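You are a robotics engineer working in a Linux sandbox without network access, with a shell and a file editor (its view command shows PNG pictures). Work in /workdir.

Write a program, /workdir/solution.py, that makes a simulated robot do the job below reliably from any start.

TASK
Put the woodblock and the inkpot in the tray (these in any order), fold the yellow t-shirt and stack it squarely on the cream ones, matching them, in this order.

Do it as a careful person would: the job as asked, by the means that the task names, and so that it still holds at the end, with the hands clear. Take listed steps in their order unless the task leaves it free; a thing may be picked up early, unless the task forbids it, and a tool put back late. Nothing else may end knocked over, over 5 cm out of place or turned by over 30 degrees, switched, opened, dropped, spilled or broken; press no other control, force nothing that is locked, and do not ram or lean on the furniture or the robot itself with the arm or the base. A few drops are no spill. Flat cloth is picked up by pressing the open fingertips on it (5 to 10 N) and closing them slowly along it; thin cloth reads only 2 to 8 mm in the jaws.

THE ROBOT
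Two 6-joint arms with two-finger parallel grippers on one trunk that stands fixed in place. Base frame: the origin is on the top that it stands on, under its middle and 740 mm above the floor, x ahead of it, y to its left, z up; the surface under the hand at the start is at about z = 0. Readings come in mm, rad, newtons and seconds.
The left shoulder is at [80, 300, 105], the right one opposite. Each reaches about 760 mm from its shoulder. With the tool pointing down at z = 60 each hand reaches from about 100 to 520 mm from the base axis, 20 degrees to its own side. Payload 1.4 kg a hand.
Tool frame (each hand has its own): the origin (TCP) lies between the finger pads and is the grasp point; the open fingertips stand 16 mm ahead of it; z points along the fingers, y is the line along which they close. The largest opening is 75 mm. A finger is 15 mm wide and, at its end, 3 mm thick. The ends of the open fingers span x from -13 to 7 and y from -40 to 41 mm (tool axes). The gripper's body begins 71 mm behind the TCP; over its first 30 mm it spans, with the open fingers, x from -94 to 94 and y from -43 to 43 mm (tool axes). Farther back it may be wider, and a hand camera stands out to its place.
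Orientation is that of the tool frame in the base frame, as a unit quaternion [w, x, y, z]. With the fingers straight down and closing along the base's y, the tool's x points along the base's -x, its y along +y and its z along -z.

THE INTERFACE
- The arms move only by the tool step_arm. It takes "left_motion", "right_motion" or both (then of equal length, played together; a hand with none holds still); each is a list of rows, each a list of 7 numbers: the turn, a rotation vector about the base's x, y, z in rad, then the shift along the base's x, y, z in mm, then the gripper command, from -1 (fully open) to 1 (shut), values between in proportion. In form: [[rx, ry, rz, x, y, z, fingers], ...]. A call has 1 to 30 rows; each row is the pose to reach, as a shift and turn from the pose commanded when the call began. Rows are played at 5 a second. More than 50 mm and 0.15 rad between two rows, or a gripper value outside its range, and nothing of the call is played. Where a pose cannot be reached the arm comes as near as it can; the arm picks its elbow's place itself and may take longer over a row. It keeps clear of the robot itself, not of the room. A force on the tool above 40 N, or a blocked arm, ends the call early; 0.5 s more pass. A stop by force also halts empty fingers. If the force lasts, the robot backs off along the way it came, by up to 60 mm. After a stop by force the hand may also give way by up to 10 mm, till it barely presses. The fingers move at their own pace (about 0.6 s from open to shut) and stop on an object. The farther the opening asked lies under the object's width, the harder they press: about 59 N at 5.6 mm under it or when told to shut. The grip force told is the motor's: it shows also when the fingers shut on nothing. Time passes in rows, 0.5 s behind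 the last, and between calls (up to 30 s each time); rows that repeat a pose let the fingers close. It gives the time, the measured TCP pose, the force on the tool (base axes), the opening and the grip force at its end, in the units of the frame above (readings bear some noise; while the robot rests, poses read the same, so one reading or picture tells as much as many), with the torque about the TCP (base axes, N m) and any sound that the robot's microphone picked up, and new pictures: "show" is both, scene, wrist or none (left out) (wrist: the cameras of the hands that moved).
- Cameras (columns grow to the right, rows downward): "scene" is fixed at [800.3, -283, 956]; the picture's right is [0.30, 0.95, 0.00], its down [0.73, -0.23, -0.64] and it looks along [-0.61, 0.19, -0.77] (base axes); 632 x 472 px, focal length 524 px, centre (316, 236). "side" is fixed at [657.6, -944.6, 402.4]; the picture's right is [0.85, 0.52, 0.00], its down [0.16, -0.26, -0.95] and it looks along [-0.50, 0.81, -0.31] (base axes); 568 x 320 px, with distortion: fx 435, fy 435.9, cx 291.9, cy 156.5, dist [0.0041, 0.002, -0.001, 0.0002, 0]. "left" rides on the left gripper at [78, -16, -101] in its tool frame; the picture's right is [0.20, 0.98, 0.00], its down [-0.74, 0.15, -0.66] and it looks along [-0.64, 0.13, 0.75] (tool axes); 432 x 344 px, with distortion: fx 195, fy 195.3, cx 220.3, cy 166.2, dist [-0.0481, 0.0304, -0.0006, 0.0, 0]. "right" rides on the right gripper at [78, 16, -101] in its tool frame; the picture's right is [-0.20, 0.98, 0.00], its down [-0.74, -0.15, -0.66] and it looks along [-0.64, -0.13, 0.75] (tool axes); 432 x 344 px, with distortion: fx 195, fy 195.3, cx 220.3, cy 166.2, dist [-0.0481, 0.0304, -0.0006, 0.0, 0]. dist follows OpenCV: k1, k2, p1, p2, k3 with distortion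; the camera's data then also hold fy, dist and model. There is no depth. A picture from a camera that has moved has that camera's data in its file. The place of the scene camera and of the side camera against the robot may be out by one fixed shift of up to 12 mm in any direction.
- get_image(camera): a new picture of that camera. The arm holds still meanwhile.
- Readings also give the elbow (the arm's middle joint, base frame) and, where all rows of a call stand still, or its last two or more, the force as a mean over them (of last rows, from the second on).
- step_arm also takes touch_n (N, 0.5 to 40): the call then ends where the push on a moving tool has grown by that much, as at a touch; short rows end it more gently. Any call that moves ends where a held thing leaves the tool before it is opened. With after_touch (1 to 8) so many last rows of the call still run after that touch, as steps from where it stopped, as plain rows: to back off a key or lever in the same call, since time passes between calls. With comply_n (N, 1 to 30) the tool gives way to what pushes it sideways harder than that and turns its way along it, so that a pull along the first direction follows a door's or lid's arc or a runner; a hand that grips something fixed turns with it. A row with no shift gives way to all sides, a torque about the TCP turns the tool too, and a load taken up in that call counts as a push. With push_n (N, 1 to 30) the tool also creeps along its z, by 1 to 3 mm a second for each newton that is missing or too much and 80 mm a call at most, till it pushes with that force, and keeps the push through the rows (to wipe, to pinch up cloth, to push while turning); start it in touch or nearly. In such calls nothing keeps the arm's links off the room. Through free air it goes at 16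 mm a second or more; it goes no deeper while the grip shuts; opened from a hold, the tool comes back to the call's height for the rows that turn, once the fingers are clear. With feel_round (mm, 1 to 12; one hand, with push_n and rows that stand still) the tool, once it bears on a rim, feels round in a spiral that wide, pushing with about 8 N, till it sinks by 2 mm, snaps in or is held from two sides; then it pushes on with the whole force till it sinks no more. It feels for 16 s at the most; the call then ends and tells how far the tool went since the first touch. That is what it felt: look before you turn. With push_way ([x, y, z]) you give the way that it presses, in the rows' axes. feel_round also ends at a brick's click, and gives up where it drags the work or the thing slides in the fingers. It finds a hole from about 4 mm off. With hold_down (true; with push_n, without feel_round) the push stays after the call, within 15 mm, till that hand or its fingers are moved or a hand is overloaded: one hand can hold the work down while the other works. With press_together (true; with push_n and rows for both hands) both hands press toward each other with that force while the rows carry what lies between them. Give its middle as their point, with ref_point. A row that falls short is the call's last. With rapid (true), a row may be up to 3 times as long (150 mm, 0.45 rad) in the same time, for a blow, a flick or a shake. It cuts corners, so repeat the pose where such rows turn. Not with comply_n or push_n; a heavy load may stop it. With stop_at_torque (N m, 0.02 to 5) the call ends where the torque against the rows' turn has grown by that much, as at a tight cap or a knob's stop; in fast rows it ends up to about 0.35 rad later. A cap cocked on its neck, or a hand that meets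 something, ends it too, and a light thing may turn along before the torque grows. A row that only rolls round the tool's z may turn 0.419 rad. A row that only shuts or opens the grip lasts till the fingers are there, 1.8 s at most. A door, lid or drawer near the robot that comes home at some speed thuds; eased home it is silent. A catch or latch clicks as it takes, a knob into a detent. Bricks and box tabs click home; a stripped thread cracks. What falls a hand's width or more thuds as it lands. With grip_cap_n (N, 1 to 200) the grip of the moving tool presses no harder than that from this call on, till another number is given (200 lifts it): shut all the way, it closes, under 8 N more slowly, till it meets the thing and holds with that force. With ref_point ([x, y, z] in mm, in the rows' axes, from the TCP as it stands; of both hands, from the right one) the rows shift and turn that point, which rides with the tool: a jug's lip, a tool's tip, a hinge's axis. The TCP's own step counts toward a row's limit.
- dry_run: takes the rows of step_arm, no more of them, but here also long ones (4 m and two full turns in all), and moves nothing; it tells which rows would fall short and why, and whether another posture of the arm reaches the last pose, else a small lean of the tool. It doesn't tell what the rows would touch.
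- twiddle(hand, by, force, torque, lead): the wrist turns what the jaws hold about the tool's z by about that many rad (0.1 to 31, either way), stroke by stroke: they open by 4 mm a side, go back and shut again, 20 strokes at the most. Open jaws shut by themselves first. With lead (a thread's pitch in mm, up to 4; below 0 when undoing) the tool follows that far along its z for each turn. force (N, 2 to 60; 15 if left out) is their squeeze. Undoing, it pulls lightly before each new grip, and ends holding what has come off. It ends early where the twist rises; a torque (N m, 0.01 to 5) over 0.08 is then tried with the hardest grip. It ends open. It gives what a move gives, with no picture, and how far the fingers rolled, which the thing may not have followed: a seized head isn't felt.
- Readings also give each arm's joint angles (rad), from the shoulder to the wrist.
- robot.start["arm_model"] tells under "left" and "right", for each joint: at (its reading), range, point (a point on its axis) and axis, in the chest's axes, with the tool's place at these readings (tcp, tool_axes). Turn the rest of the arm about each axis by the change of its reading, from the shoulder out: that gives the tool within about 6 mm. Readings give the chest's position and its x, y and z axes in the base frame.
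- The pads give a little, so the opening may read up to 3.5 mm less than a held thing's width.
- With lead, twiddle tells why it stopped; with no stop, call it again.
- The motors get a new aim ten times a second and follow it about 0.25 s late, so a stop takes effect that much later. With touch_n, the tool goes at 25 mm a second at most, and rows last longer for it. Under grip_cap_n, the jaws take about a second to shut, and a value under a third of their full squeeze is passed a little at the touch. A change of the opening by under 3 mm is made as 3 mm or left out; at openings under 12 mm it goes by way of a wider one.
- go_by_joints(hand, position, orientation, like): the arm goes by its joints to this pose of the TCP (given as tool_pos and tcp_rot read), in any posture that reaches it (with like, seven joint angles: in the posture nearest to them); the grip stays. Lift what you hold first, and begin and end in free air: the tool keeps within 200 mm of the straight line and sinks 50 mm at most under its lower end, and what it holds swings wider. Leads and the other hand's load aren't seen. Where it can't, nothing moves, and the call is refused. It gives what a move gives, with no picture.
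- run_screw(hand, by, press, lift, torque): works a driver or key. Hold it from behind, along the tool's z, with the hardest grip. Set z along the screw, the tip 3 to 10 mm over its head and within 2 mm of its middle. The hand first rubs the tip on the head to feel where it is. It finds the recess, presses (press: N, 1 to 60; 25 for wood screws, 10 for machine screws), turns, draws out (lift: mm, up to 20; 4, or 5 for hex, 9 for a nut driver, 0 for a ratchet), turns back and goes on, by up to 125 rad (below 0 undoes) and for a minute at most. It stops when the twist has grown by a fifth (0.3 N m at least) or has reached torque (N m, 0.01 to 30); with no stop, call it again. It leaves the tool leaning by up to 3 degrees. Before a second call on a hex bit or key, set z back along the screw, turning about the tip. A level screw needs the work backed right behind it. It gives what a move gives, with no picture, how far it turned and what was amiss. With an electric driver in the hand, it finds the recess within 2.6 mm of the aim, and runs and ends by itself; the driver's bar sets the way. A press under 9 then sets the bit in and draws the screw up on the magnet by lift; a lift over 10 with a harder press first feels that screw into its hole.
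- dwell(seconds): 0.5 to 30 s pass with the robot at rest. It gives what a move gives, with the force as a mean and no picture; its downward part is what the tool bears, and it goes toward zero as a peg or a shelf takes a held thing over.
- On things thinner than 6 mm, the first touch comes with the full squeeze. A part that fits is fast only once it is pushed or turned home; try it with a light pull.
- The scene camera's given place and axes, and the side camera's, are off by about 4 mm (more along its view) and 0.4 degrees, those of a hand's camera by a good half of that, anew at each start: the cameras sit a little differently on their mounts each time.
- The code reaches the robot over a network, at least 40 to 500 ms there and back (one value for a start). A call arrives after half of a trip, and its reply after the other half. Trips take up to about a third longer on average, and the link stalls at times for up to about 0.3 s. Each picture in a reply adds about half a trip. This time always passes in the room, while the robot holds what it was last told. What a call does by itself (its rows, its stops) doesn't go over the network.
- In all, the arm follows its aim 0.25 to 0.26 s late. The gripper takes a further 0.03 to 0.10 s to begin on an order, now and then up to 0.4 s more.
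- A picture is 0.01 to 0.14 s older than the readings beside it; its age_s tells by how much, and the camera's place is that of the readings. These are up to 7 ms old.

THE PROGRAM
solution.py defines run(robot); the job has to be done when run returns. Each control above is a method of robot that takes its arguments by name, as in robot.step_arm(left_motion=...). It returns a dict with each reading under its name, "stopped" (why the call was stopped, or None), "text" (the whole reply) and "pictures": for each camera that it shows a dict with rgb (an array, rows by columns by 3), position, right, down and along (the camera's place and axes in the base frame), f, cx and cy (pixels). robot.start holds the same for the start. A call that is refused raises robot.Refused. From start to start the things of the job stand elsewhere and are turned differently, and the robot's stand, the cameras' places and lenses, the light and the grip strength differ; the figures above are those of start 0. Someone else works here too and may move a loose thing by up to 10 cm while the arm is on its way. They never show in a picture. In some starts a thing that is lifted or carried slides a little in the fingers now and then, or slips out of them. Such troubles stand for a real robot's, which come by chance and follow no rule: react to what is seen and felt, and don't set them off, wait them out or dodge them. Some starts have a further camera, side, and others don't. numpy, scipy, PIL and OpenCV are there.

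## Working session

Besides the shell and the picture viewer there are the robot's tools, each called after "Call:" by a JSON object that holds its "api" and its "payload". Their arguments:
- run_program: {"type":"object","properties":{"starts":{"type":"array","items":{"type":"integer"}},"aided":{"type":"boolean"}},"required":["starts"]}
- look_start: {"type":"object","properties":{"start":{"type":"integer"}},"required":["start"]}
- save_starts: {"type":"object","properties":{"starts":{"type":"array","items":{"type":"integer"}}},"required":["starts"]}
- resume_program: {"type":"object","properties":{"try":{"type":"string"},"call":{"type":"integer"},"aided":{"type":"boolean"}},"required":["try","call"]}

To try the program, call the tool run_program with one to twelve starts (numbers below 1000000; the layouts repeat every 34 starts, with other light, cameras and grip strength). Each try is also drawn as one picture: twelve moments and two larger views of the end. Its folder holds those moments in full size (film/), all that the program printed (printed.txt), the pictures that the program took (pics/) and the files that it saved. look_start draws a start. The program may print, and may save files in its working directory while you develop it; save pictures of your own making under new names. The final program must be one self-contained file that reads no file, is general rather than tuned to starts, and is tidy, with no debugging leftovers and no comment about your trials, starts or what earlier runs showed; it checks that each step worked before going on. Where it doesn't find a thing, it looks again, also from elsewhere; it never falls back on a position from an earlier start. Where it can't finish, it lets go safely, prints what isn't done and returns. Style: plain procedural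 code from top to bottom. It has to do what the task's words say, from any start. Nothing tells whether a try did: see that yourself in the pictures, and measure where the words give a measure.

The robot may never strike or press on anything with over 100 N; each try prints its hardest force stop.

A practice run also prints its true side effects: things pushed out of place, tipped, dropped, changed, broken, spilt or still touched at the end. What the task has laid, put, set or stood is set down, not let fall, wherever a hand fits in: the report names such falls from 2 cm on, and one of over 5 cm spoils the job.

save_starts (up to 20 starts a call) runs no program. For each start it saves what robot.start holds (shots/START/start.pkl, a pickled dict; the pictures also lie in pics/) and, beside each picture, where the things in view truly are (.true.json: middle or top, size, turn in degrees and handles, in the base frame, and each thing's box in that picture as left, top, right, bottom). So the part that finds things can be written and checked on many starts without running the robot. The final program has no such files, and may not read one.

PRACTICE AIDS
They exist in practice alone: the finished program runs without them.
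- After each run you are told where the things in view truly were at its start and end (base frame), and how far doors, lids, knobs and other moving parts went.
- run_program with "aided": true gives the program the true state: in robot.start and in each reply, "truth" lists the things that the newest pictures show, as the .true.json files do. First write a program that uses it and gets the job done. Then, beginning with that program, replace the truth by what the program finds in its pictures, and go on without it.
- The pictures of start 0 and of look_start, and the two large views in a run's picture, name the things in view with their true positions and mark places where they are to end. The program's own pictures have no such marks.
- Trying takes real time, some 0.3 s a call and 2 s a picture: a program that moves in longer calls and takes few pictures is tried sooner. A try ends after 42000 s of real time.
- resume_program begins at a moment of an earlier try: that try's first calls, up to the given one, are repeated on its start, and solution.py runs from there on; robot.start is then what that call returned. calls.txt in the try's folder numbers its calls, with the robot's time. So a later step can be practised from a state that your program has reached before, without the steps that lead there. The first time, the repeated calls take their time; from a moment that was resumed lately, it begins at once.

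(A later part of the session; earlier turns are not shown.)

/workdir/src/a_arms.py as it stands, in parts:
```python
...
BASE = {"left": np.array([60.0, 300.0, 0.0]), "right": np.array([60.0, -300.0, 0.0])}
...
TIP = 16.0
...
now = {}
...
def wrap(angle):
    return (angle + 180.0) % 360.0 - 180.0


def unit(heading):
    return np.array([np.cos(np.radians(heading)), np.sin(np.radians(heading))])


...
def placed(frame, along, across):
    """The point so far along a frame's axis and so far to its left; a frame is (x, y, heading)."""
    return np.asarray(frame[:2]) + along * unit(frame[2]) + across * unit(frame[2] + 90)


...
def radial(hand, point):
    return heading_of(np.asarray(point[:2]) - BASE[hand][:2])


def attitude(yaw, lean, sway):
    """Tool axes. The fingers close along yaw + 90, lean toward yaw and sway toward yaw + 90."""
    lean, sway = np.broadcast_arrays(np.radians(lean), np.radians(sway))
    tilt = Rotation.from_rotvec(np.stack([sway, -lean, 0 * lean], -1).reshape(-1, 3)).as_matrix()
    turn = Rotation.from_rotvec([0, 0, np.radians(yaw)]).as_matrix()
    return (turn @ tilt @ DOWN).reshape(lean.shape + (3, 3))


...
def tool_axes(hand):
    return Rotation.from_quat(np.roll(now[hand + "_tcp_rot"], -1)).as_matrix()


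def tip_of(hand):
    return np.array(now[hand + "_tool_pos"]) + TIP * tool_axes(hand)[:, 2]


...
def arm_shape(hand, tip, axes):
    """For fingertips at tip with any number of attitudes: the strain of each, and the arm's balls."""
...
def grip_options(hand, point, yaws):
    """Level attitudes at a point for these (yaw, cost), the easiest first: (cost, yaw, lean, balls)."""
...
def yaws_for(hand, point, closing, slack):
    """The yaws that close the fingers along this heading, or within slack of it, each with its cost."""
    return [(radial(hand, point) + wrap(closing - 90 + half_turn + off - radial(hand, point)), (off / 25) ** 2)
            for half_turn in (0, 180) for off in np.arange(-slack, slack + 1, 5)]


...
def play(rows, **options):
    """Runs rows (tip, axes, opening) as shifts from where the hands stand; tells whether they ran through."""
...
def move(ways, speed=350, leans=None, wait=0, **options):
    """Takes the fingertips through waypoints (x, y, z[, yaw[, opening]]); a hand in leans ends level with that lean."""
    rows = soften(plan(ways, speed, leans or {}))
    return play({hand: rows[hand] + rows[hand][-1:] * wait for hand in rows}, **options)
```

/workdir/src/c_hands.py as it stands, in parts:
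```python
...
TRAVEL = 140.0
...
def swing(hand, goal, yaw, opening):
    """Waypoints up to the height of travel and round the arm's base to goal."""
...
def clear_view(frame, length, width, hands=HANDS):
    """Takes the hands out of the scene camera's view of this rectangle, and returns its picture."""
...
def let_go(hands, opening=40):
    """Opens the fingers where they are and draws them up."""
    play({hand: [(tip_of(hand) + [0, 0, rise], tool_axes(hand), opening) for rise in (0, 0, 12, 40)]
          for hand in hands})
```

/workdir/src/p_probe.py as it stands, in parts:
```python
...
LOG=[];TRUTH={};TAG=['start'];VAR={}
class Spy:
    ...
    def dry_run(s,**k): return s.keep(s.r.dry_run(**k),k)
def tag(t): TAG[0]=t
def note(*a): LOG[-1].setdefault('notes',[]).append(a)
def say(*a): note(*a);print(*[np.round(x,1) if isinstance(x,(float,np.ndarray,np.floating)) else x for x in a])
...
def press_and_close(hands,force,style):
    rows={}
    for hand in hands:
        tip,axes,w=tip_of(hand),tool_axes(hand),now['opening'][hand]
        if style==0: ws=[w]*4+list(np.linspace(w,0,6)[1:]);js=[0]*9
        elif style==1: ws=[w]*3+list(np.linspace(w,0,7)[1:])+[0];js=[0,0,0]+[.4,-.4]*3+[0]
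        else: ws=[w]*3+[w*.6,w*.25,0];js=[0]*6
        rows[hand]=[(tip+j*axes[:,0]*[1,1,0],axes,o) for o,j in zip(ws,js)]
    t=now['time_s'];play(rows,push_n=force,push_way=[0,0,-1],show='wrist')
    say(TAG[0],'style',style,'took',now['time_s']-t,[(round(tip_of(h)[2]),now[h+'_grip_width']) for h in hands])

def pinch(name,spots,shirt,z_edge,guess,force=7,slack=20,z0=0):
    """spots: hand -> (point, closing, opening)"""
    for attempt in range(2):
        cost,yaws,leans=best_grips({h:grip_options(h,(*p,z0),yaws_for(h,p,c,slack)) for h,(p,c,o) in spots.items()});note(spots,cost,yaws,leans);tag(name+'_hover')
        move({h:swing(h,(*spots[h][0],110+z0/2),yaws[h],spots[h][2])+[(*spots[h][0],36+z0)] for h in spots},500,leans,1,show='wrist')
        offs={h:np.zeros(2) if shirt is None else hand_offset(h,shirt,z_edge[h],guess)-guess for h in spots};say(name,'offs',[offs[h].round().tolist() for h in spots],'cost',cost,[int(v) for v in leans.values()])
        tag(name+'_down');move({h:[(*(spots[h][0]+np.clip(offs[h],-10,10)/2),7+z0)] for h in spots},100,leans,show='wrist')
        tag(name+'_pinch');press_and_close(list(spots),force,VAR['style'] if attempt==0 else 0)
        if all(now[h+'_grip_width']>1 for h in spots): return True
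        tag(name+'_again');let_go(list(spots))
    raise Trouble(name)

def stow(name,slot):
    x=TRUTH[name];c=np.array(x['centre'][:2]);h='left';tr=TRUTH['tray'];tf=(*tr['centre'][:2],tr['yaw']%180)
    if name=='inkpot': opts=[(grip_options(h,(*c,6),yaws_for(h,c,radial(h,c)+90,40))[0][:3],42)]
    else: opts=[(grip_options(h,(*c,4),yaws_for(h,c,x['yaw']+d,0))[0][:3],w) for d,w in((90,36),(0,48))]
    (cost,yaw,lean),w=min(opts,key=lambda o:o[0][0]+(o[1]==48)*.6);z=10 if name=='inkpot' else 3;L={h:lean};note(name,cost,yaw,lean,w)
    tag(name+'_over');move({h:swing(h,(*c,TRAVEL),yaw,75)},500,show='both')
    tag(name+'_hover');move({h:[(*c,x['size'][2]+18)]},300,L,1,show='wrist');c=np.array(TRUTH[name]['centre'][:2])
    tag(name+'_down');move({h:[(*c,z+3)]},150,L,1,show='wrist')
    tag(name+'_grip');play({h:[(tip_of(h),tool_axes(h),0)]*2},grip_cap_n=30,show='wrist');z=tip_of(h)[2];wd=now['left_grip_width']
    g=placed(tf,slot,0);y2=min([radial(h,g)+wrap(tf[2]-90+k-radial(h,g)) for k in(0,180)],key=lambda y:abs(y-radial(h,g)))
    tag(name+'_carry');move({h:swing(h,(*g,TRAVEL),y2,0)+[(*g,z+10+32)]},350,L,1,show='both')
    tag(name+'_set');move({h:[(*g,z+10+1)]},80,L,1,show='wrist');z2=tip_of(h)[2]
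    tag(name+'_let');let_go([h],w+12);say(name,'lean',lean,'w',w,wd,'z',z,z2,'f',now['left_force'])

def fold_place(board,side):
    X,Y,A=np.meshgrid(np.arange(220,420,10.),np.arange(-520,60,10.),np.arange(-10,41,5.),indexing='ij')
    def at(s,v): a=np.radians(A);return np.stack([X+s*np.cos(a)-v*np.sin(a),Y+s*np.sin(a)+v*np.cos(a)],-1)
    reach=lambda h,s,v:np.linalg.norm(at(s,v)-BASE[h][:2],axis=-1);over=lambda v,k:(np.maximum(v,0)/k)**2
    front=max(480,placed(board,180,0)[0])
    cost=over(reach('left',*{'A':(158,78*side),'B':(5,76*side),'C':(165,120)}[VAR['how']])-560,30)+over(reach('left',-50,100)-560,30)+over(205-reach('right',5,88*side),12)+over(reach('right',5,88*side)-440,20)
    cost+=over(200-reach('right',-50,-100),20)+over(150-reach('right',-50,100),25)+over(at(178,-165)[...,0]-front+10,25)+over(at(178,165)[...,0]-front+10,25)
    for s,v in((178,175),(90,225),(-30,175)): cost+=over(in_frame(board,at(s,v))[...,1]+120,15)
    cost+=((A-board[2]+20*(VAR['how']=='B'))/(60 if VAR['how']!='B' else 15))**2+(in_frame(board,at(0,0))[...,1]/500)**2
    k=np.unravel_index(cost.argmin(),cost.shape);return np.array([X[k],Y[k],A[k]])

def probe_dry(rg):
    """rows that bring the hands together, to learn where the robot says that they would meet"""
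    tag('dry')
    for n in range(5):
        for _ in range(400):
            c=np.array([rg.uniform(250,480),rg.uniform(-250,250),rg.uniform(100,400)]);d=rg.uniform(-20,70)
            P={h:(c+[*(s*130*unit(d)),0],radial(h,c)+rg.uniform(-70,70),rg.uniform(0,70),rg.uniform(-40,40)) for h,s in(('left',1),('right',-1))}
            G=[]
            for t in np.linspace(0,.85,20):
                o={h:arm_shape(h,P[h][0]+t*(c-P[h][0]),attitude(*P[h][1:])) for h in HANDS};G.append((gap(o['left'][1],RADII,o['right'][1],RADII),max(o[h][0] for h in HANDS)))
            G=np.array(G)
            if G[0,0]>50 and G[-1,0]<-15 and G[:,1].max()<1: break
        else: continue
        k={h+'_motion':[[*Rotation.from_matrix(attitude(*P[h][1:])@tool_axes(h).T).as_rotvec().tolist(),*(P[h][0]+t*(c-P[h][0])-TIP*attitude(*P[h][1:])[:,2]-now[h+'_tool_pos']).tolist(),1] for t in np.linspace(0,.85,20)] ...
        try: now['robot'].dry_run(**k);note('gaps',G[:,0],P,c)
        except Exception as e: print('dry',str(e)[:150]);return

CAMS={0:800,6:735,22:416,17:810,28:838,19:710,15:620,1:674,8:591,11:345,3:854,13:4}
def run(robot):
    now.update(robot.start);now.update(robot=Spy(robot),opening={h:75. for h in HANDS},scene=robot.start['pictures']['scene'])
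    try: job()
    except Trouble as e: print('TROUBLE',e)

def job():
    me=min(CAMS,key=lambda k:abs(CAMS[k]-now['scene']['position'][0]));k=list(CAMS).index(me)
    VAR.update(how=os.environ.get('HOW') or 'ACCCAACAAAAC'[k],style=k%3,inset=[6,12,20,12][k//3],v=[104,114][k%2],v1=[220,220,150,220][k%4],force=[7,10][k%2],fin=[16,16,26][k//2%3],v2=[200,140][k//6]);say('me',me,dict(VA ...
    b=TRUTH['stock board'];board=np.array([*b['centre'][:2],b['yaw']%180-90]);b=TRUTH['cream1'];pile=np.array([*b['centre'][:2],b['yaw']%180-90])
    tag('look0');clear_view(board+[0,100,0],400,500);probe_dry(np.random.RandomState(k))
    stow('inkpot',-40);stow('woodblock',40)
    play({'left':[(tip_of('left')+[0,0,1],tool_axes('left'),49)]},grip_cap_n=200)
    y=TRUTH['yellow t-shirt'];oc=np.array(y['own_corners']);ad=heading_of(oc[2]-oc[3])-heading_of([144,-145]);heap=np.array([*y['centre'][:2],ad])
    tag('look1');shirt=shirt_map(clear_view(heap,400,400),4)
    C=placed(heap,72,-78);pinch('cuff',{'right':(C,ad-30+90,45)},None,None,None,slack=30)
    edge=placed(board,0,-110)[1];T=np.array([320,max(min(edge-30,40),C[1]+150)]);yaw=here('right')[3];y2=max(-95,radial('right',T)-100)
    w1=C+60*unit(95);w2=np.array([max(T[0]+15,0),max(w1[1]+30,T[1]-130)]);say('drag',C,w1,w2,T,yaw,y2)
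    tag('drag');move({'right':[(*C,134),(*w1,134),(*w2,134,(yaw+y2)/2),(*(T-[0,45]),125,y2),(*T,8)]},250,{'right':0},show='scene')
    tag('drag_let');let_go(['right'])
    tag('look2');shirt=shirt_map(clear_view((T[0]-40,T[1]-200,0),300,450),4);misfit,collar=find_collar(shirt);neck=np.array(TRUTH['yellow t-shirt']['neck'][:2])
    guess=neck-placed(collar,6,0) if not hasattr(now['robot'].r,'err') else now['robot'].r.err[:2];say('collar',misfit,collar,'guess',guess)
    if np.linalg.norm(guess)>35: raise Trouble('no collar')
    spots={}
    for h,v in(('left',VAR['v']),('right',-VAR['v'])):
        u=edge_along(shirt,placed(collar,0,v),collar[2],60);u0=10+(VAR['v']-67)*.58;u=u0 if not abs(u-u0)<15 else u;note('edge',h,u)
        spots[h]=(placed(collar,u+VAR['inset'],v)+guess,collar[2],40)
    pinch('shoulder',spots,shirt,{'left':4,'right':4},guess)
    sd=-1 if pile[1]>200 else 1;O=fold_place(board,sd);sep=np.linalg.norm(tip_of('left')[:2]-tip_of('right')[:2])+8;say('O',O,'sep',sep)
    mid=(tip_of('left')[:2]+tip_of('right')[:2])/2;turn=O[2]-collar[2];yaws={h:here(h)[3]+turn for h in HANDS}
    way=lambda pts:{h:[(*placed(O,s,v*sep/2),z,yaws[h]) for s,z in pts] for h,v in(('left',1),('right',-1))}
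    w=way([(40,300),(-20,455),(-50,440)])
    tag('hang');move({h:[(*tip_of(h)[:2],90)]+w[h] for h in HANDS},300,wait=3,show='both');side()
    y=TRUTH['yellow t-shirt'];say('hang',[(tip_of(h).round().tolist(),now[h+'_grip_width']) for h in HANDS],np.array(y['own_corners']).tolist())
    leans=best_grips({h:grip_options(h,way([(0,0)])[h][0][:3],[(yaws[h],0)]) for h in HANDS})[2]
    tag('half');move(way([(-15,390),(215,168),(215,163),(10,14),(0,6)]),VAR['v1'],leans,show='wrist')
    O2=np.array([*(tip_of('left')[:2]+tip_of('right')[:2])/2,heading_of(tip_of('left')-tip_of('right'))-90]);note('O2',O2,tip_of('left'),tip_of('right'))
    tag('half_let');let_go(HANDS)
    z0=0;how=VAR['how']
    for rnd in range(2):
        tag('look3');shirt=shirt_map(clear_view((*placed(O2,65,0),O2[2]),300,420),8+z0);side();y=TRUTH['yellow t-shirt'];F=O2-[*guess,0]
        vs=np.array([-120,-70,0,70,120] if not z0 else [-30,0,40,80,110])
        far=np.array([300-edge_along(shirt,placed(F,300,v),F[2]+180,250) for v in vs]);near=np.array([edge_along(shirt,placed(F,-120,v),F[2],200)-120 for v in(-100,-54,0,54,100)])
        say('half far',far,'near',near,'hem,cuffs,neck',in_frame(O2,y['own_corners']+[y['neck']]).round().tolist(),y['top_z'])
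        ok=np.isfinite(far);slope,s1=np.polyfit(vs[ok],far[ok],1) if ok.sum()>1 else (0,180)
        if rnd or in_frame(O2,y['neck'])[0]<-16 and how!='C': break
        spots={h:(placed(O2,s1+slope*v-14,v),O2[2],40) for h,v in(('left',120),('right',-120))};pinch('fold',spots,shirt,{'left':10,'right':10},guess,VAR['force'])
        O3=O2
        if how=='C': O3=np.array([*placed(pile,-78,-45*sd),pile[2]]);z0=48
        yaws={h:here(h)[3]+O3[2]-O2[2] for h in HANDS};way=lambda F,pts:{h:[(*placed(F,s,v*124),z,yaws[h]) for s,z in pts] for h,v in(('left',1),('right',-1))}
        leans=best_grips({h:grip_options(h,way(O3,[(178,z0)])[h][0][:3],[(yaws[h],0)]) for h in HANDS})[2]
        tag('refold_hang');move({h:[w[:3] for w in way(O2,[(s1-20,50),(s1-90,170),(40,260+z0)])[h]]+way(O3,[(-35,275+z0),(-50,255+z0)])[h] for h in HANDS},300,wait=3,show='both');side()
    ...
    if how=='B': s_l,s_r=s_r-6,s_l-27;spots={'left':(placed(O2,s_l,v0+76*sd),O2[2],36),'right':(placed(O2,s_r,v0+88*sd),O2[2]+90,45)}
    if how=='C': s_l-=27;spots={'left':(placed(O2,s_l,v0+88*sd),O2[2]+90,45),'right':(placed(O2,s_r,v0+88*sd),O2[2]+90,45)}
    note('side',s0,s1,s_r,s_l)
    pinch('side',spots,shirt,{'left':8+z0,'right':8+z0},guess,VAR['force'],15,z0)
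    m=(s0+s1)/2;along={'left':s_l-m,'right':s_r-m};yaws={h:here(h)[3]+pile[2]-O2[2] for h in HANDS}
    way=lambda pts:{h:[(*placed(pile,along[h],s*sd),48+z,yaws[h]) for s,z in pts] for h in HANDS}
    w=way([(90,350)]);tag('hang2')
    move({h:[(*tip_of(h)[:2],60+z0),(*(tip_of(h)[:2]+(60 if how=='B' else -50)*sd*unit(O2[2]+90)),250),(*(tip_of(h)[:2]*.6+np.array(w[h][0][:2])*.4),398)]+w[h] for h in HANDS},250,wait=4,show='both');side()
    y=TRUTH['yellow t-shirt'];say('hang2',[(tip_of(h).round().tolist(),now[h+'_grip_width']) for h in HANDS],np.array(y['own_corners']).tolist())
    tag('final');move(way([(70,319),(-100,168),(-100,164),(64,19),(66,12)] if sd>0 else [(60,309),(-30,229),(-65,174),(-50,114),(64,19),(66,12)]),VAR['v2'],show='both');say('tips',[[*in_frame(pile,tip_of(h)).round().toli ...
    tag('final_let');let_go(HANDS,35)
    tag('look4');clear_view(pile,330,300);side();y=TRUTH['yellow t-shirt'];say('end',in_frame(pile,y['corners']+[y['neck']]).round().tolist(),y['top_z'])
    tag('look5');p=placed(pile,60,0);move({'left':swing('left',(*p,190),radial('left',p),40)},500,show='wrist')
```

```bash
cd /workdir; python3 - <<'E'
s=open('src/p_probe.py').read()
def rep(a,b):
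    global s
    assert a in s,a
    s=s.replace(a,b)
rep("if not hasattr(now['robot'].r,'err') else","if not os.environ.get('Q') else")
rep("CAMS={0:800,6:735,22:416,17:810,28:838,19:710,15:620,1:674,8:591,11:345,3:854,13:4}","CAMS={19:710,15:620,13:4,1:674,3:854,18:-38,26:-89,25:1099,6:735,17:810,24:873,9:-138}")
rep("'ACCCAACAAAAC'[k],style=k%3,inset=[6,12,20,12][k//3],v=[104,114][k%2]","'AAAACACCCCAA'[k],drag=int(me not in(19,13,18)),style=[2,0,2][k%3],inset=[8,14,4,8][k%4],v=[108,108,98][k%3]")
a=s.index("def probe_dry");b=s.index("CAMS=")
s=s[:a]+'''def probe_dry(k):
    """how near to its base the right hand can go"""
    h='right';hd=[-30,-60][k%2];tag('dry0');move({h:swing(h,(*(BASE[h][:2]+260*unit(hd)),170),hd,75)},500);tag('dry')
    for lean,roll in [[(0,0),(-10,0),(-20,0)],[(-30,0),(-40,0),(10,0)],[(0,80),(0,-80),(-20,30)]][k//2%3]:
        rs=np.arange(220,90,-5.);A=attitude(hd+roll,lean,0);tips=[np.array([*(BASE[h][:2]+r*unit(hd)),3]) for r in rs]
        now['robot'].dry_run(right_motion=[[*Rotation.from_matrix(A@tool_axes(h).T).as_rotvec().tolist(),*(t-TIP*A[:,2]-now[h+'_tool_pos']).tolist(),0] for t in tips]);note('near',hd,lean,roll,rs,[float(arm_shape(h,t,A)[0]) for t in tips])

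'''+s[b:]
rep("probe_dry(np.random.RandomState(k))","probe_dry(k)")
a=s.index("def stow");b=s.index("def fold_place")
s=s[:a]+'''def stow(name,slot,pile):
    h='left';tr=TRUTH['tray'];tf=(*tr['centre'][:2],tr['yaw']%180)
    for attempt in range(4):
        x=TRUTH[name];c=np.array(x['centre'][:2])
        if name=='inkpot': opts=[(grip_options(h,(*c,6),yaws_for(h,c,radial(h,c)+90,40))[0][:3],42)]
        else: opts=[(grip_options(h,(*c,4),yaws_for(h,c,x['yaw']+d,0))[0][:3],w) for d,w in((90,36),(0,48))]
        (cost,yaw,lean),w=min(opts,key=lambda o:o[0][0]+(o[1]==48)*.6);z=10 if name=='inkpot' else 2;L={h:lean};note(name,cost,yaw,lean,w)
        tag(name+'_hover');move({h:swing(h,(*c,TRAVEL),yaw,75)+[(*c,62)]},500,L,1,show='both')
        if np.linalg.norm(c-TRUTH[name]['centre'][:2])>5: say(name,'moved');continue
        tag(name+'_down');move({h:[(*c,z+3)]},150,L,1,show='wrist')
        tag(name+'_grip');play({h:[(tip_of(h),tool_axes(h),0)]*2},grip_cap_n=40,show='wrist');z=tip_of(h)[2];wd=now['left_grip_width']
        g=placed(tf,slot,0);y2=min([radial(h,g)+wrap(tf[2]-90+k-radial(h,g)) for k in(0,180)],key=lambda y:abs(y-radial(h,g)))
        tag(name+'_carry');ok=move({h:[(*c,z+20),(*c,z+40),(*placed(tf,135,-15),z+40,y2),(*g,z+40)]},160,L,1,show='both')
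        if not ok or now['left_grip_width']<20: say(name,'lost',TRUTH[name]['centre']);let_go([h],75);tag('relook');clear_view(pile+[0,150,0],400,500,['left']);continue
        tag(name+'_set');move({h:[(*g,z+10)]},80,L,1,show='wrist');z2=tip_of(h)[2]
        tag(name+'_let');let_go([h],w+12);note(name,'lean',lean,'w',w,wd,'z',z,z2,'f',now['left_force']);return

'''+s[b:]
rep("stow('inkpot',-40);stow('woodblock',40)","stow('inkpot',-40,pile);stow('woodblock',40,pile)")
rep("C=placed(heap,72,-78);pinch('cuff',{'right':(C,ad-30+90,45)}","C=placed(heap,80,-76);pinch('cuff',{'right':(C,ad-30+90,36)}")
rep("w1=C+60*unit(95);w2=np.array([max(T[0]+15,0),max(w1[1]+30,T[1]-130)]);say('drag',C,w1,w2,T,yaw,y2)","w1=C+60*unit(95 if C[0]>230 or C[1]>-300 else 50);w2=np.array([335,max(w1[1]+30,T[1]-130)]);w3=T-[0,45]\n    if VAR['drag']: T[0]=255;w2=np.array([350,max(w1[1]+30,T[1]-150)]);w3=T+[28,-36];y2=max(-95,radial('right',T)-100)\n    note('drag',C,w1,w2,T,yaw,y2)")
rep("(*(T-[0,45]),125,y2)","(*w3,125,y2)")
rep("+guess,collar[2],40)","+guess,collar[2],32)")
rep("say('me',me,dict(VAR))","say('me',me,*VAR.values())")
rep("say(name,'offs'","note(name,'offs'")
rep("say(TAG[0],'style',style,'took',now['time_s']-t,[(round(tip_of(h)[2]),now[h+'_grip_width']) for h in hands])","say(TAG[0],round(now['time_s']-t),*[now[h+'_grip_width'] for h in hands])")
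rep("say('hang',","note('hang',");rep("say('hang2',","note('hang2',");rep("say('half far'","note('half far'");rep("say('O',O,'sep',sep)","note('O',O,'sep',sep)");rep("say('tips'","note('tips'")
rep("    except Trouble as e: print('TROUBLE',e)","    except Exception as e:\n        import traceback;print('TROUBLE',repr(e)[:200],traceback.extract_tb(e.__traceback__)[1].lineno)\n    with open('log.pkl','wb') as f: pickle.dump(LOG,f)")
open('src/p_probe.py','w').write(s)
E
cat src/a_arms.py src/b_eyes.py src/c_hands.py src/p_probe.py > solution.py
(NOCLOTH=1 Q=1 python3 dev/sim.py 19 15 13 1 3 18 > /tmp/a.txt 2>&1 &  NOCLOTH=1 Q=1 python3 dev/sim.py 26 25 6 17 24 9 > /tmp/b.txt 2>&1; wait); cat /tmp/a.txt /tmp/b.txt | sed 's/np.float64//g' | cut -c1-330
```

```text
start 19 time 79.6 calls 37 cpu 5.3 {} 
   strain {('woodblock_carry', 'l'): 14.3, ('woodblock_set', 'l'): 20.4}
start 15 time 82.2 calls 37 cpu 5.2 {('side_hover', 'gap'): 14, ('side_down', 'gap'): 15} 
   strain {}
start 13 time 84.4 calls 37 cpu 5.5 {('side_hover', 'gap'): 14, ('side_down', 'gap'): 14, ('side_pinch', 'gap'): 15} 
   strain {}
start 1 time 80.8 calls 37 cpu 5.6 {('shoulder_hover', 'gap'): 13, ('shoulder_down', 'gap'): 8, ('shoulder_pinch', 'gap'): 8} 
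   strain {('shoulder_down', 'l'): 2.9, ('shoulder_down', 'r'): 6.5}
start 3 time 97.0 calls 44 cpu 6.6 {('refold_let', 'left', 'unreach'): (-0.14), ('side_hover', 'gap'): -37, ('side_down', 'gap'): -40, ('side_pinch', 'gap'): -40, ('hang2', 'gap'): -20} 
   strain {('refold', 'l'): 3.7, ('side_hover', 'l'): 20.8, ('side_hover', 'r'): 22.5, ('side_down', 'l'): 22.3, ('side_down', 'r'): 22.5, ('hang2', 'l'): 14.2, ('hang2', 'r'): 14.6}
start 18 time 82.8 calls 37 cpu 5.5 {} 
   strain {}
start 26 time 102.8 calls 44 cpu 7.0 {('side_hover', 'gap'): -19, ('side_down', 'gap'): -21, ('side_pinch', 'gap'): -21, ('hang2', 'gap'): 0} 
   strain {('refold_hang', 'r'): 3.1, ('side_hover', 'l'): 13.6, ('side_hover', 'r'): 13.4, ('side_down', 'l'): 13.8, ('side_down', 'r'): 13.8, ('hang2', 'l'): 6.5, ('hang2', 'r'): 5.6}
start 25 time 99.0 calls 44 cpu 6.6 {('side_hover', 'gap'): -31, ('side_down', 'gap'): -35, ('side_pinch', 'gap'): -35, ('hang2', 'gap'): -17, ('final', 'gap'): 12, ('look4', 'gap'): 14} 
   strain {('side_hover', 'l'): 18.6, ('side_hover', 'r'): 19.0, ('side_down', 'l'): 19.9, ('side_down', 'r'): 19.9, ('hang2', 'l'): 12.6, ('hang2', 'r'): 12.7}
start 6 time 95.0 calls 44 cpu 6.7 {('side_hover', 'gap'): -19, ('side_down', 'gap'): -20, ('side_pinch', 'gap'): -20, ('hang2', 'gap'): -14} 
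   strain {('side_hover', 'l'): 13.1, ('side_hover', 'r'): 14.5, ('side_down', 'l'): 13.5, ('side_down', 'r'): 13.8, ('hang2', 'l'): 11.2, ('hang2', 'r'): 11.0}
start 17 time 95.2 calls 44 cpu 6.6 {('side_hover', 'gap'): -22, ('side_down', 'gap'): -30, ('side_pinch', 'gap'): -30, ('hang2', 'gap'): -16, ('final', 'gap'): 15} 
   strain {('side_hover', 'l'): 14.5, ('side_hover', 'r'): 15.2, ('side_down', 'l'): 17.9, ('side_down', 'r'): 18.0, ('hang2', 'l'): 12.1, ('hang2', 'r'): 12.3}
start 24 time 83.2 calls 37 cpu 5.7 {} 
   strain {}
start 9 time 83.6 calls 37 cpu 5.9 {} 
   strain {}
```

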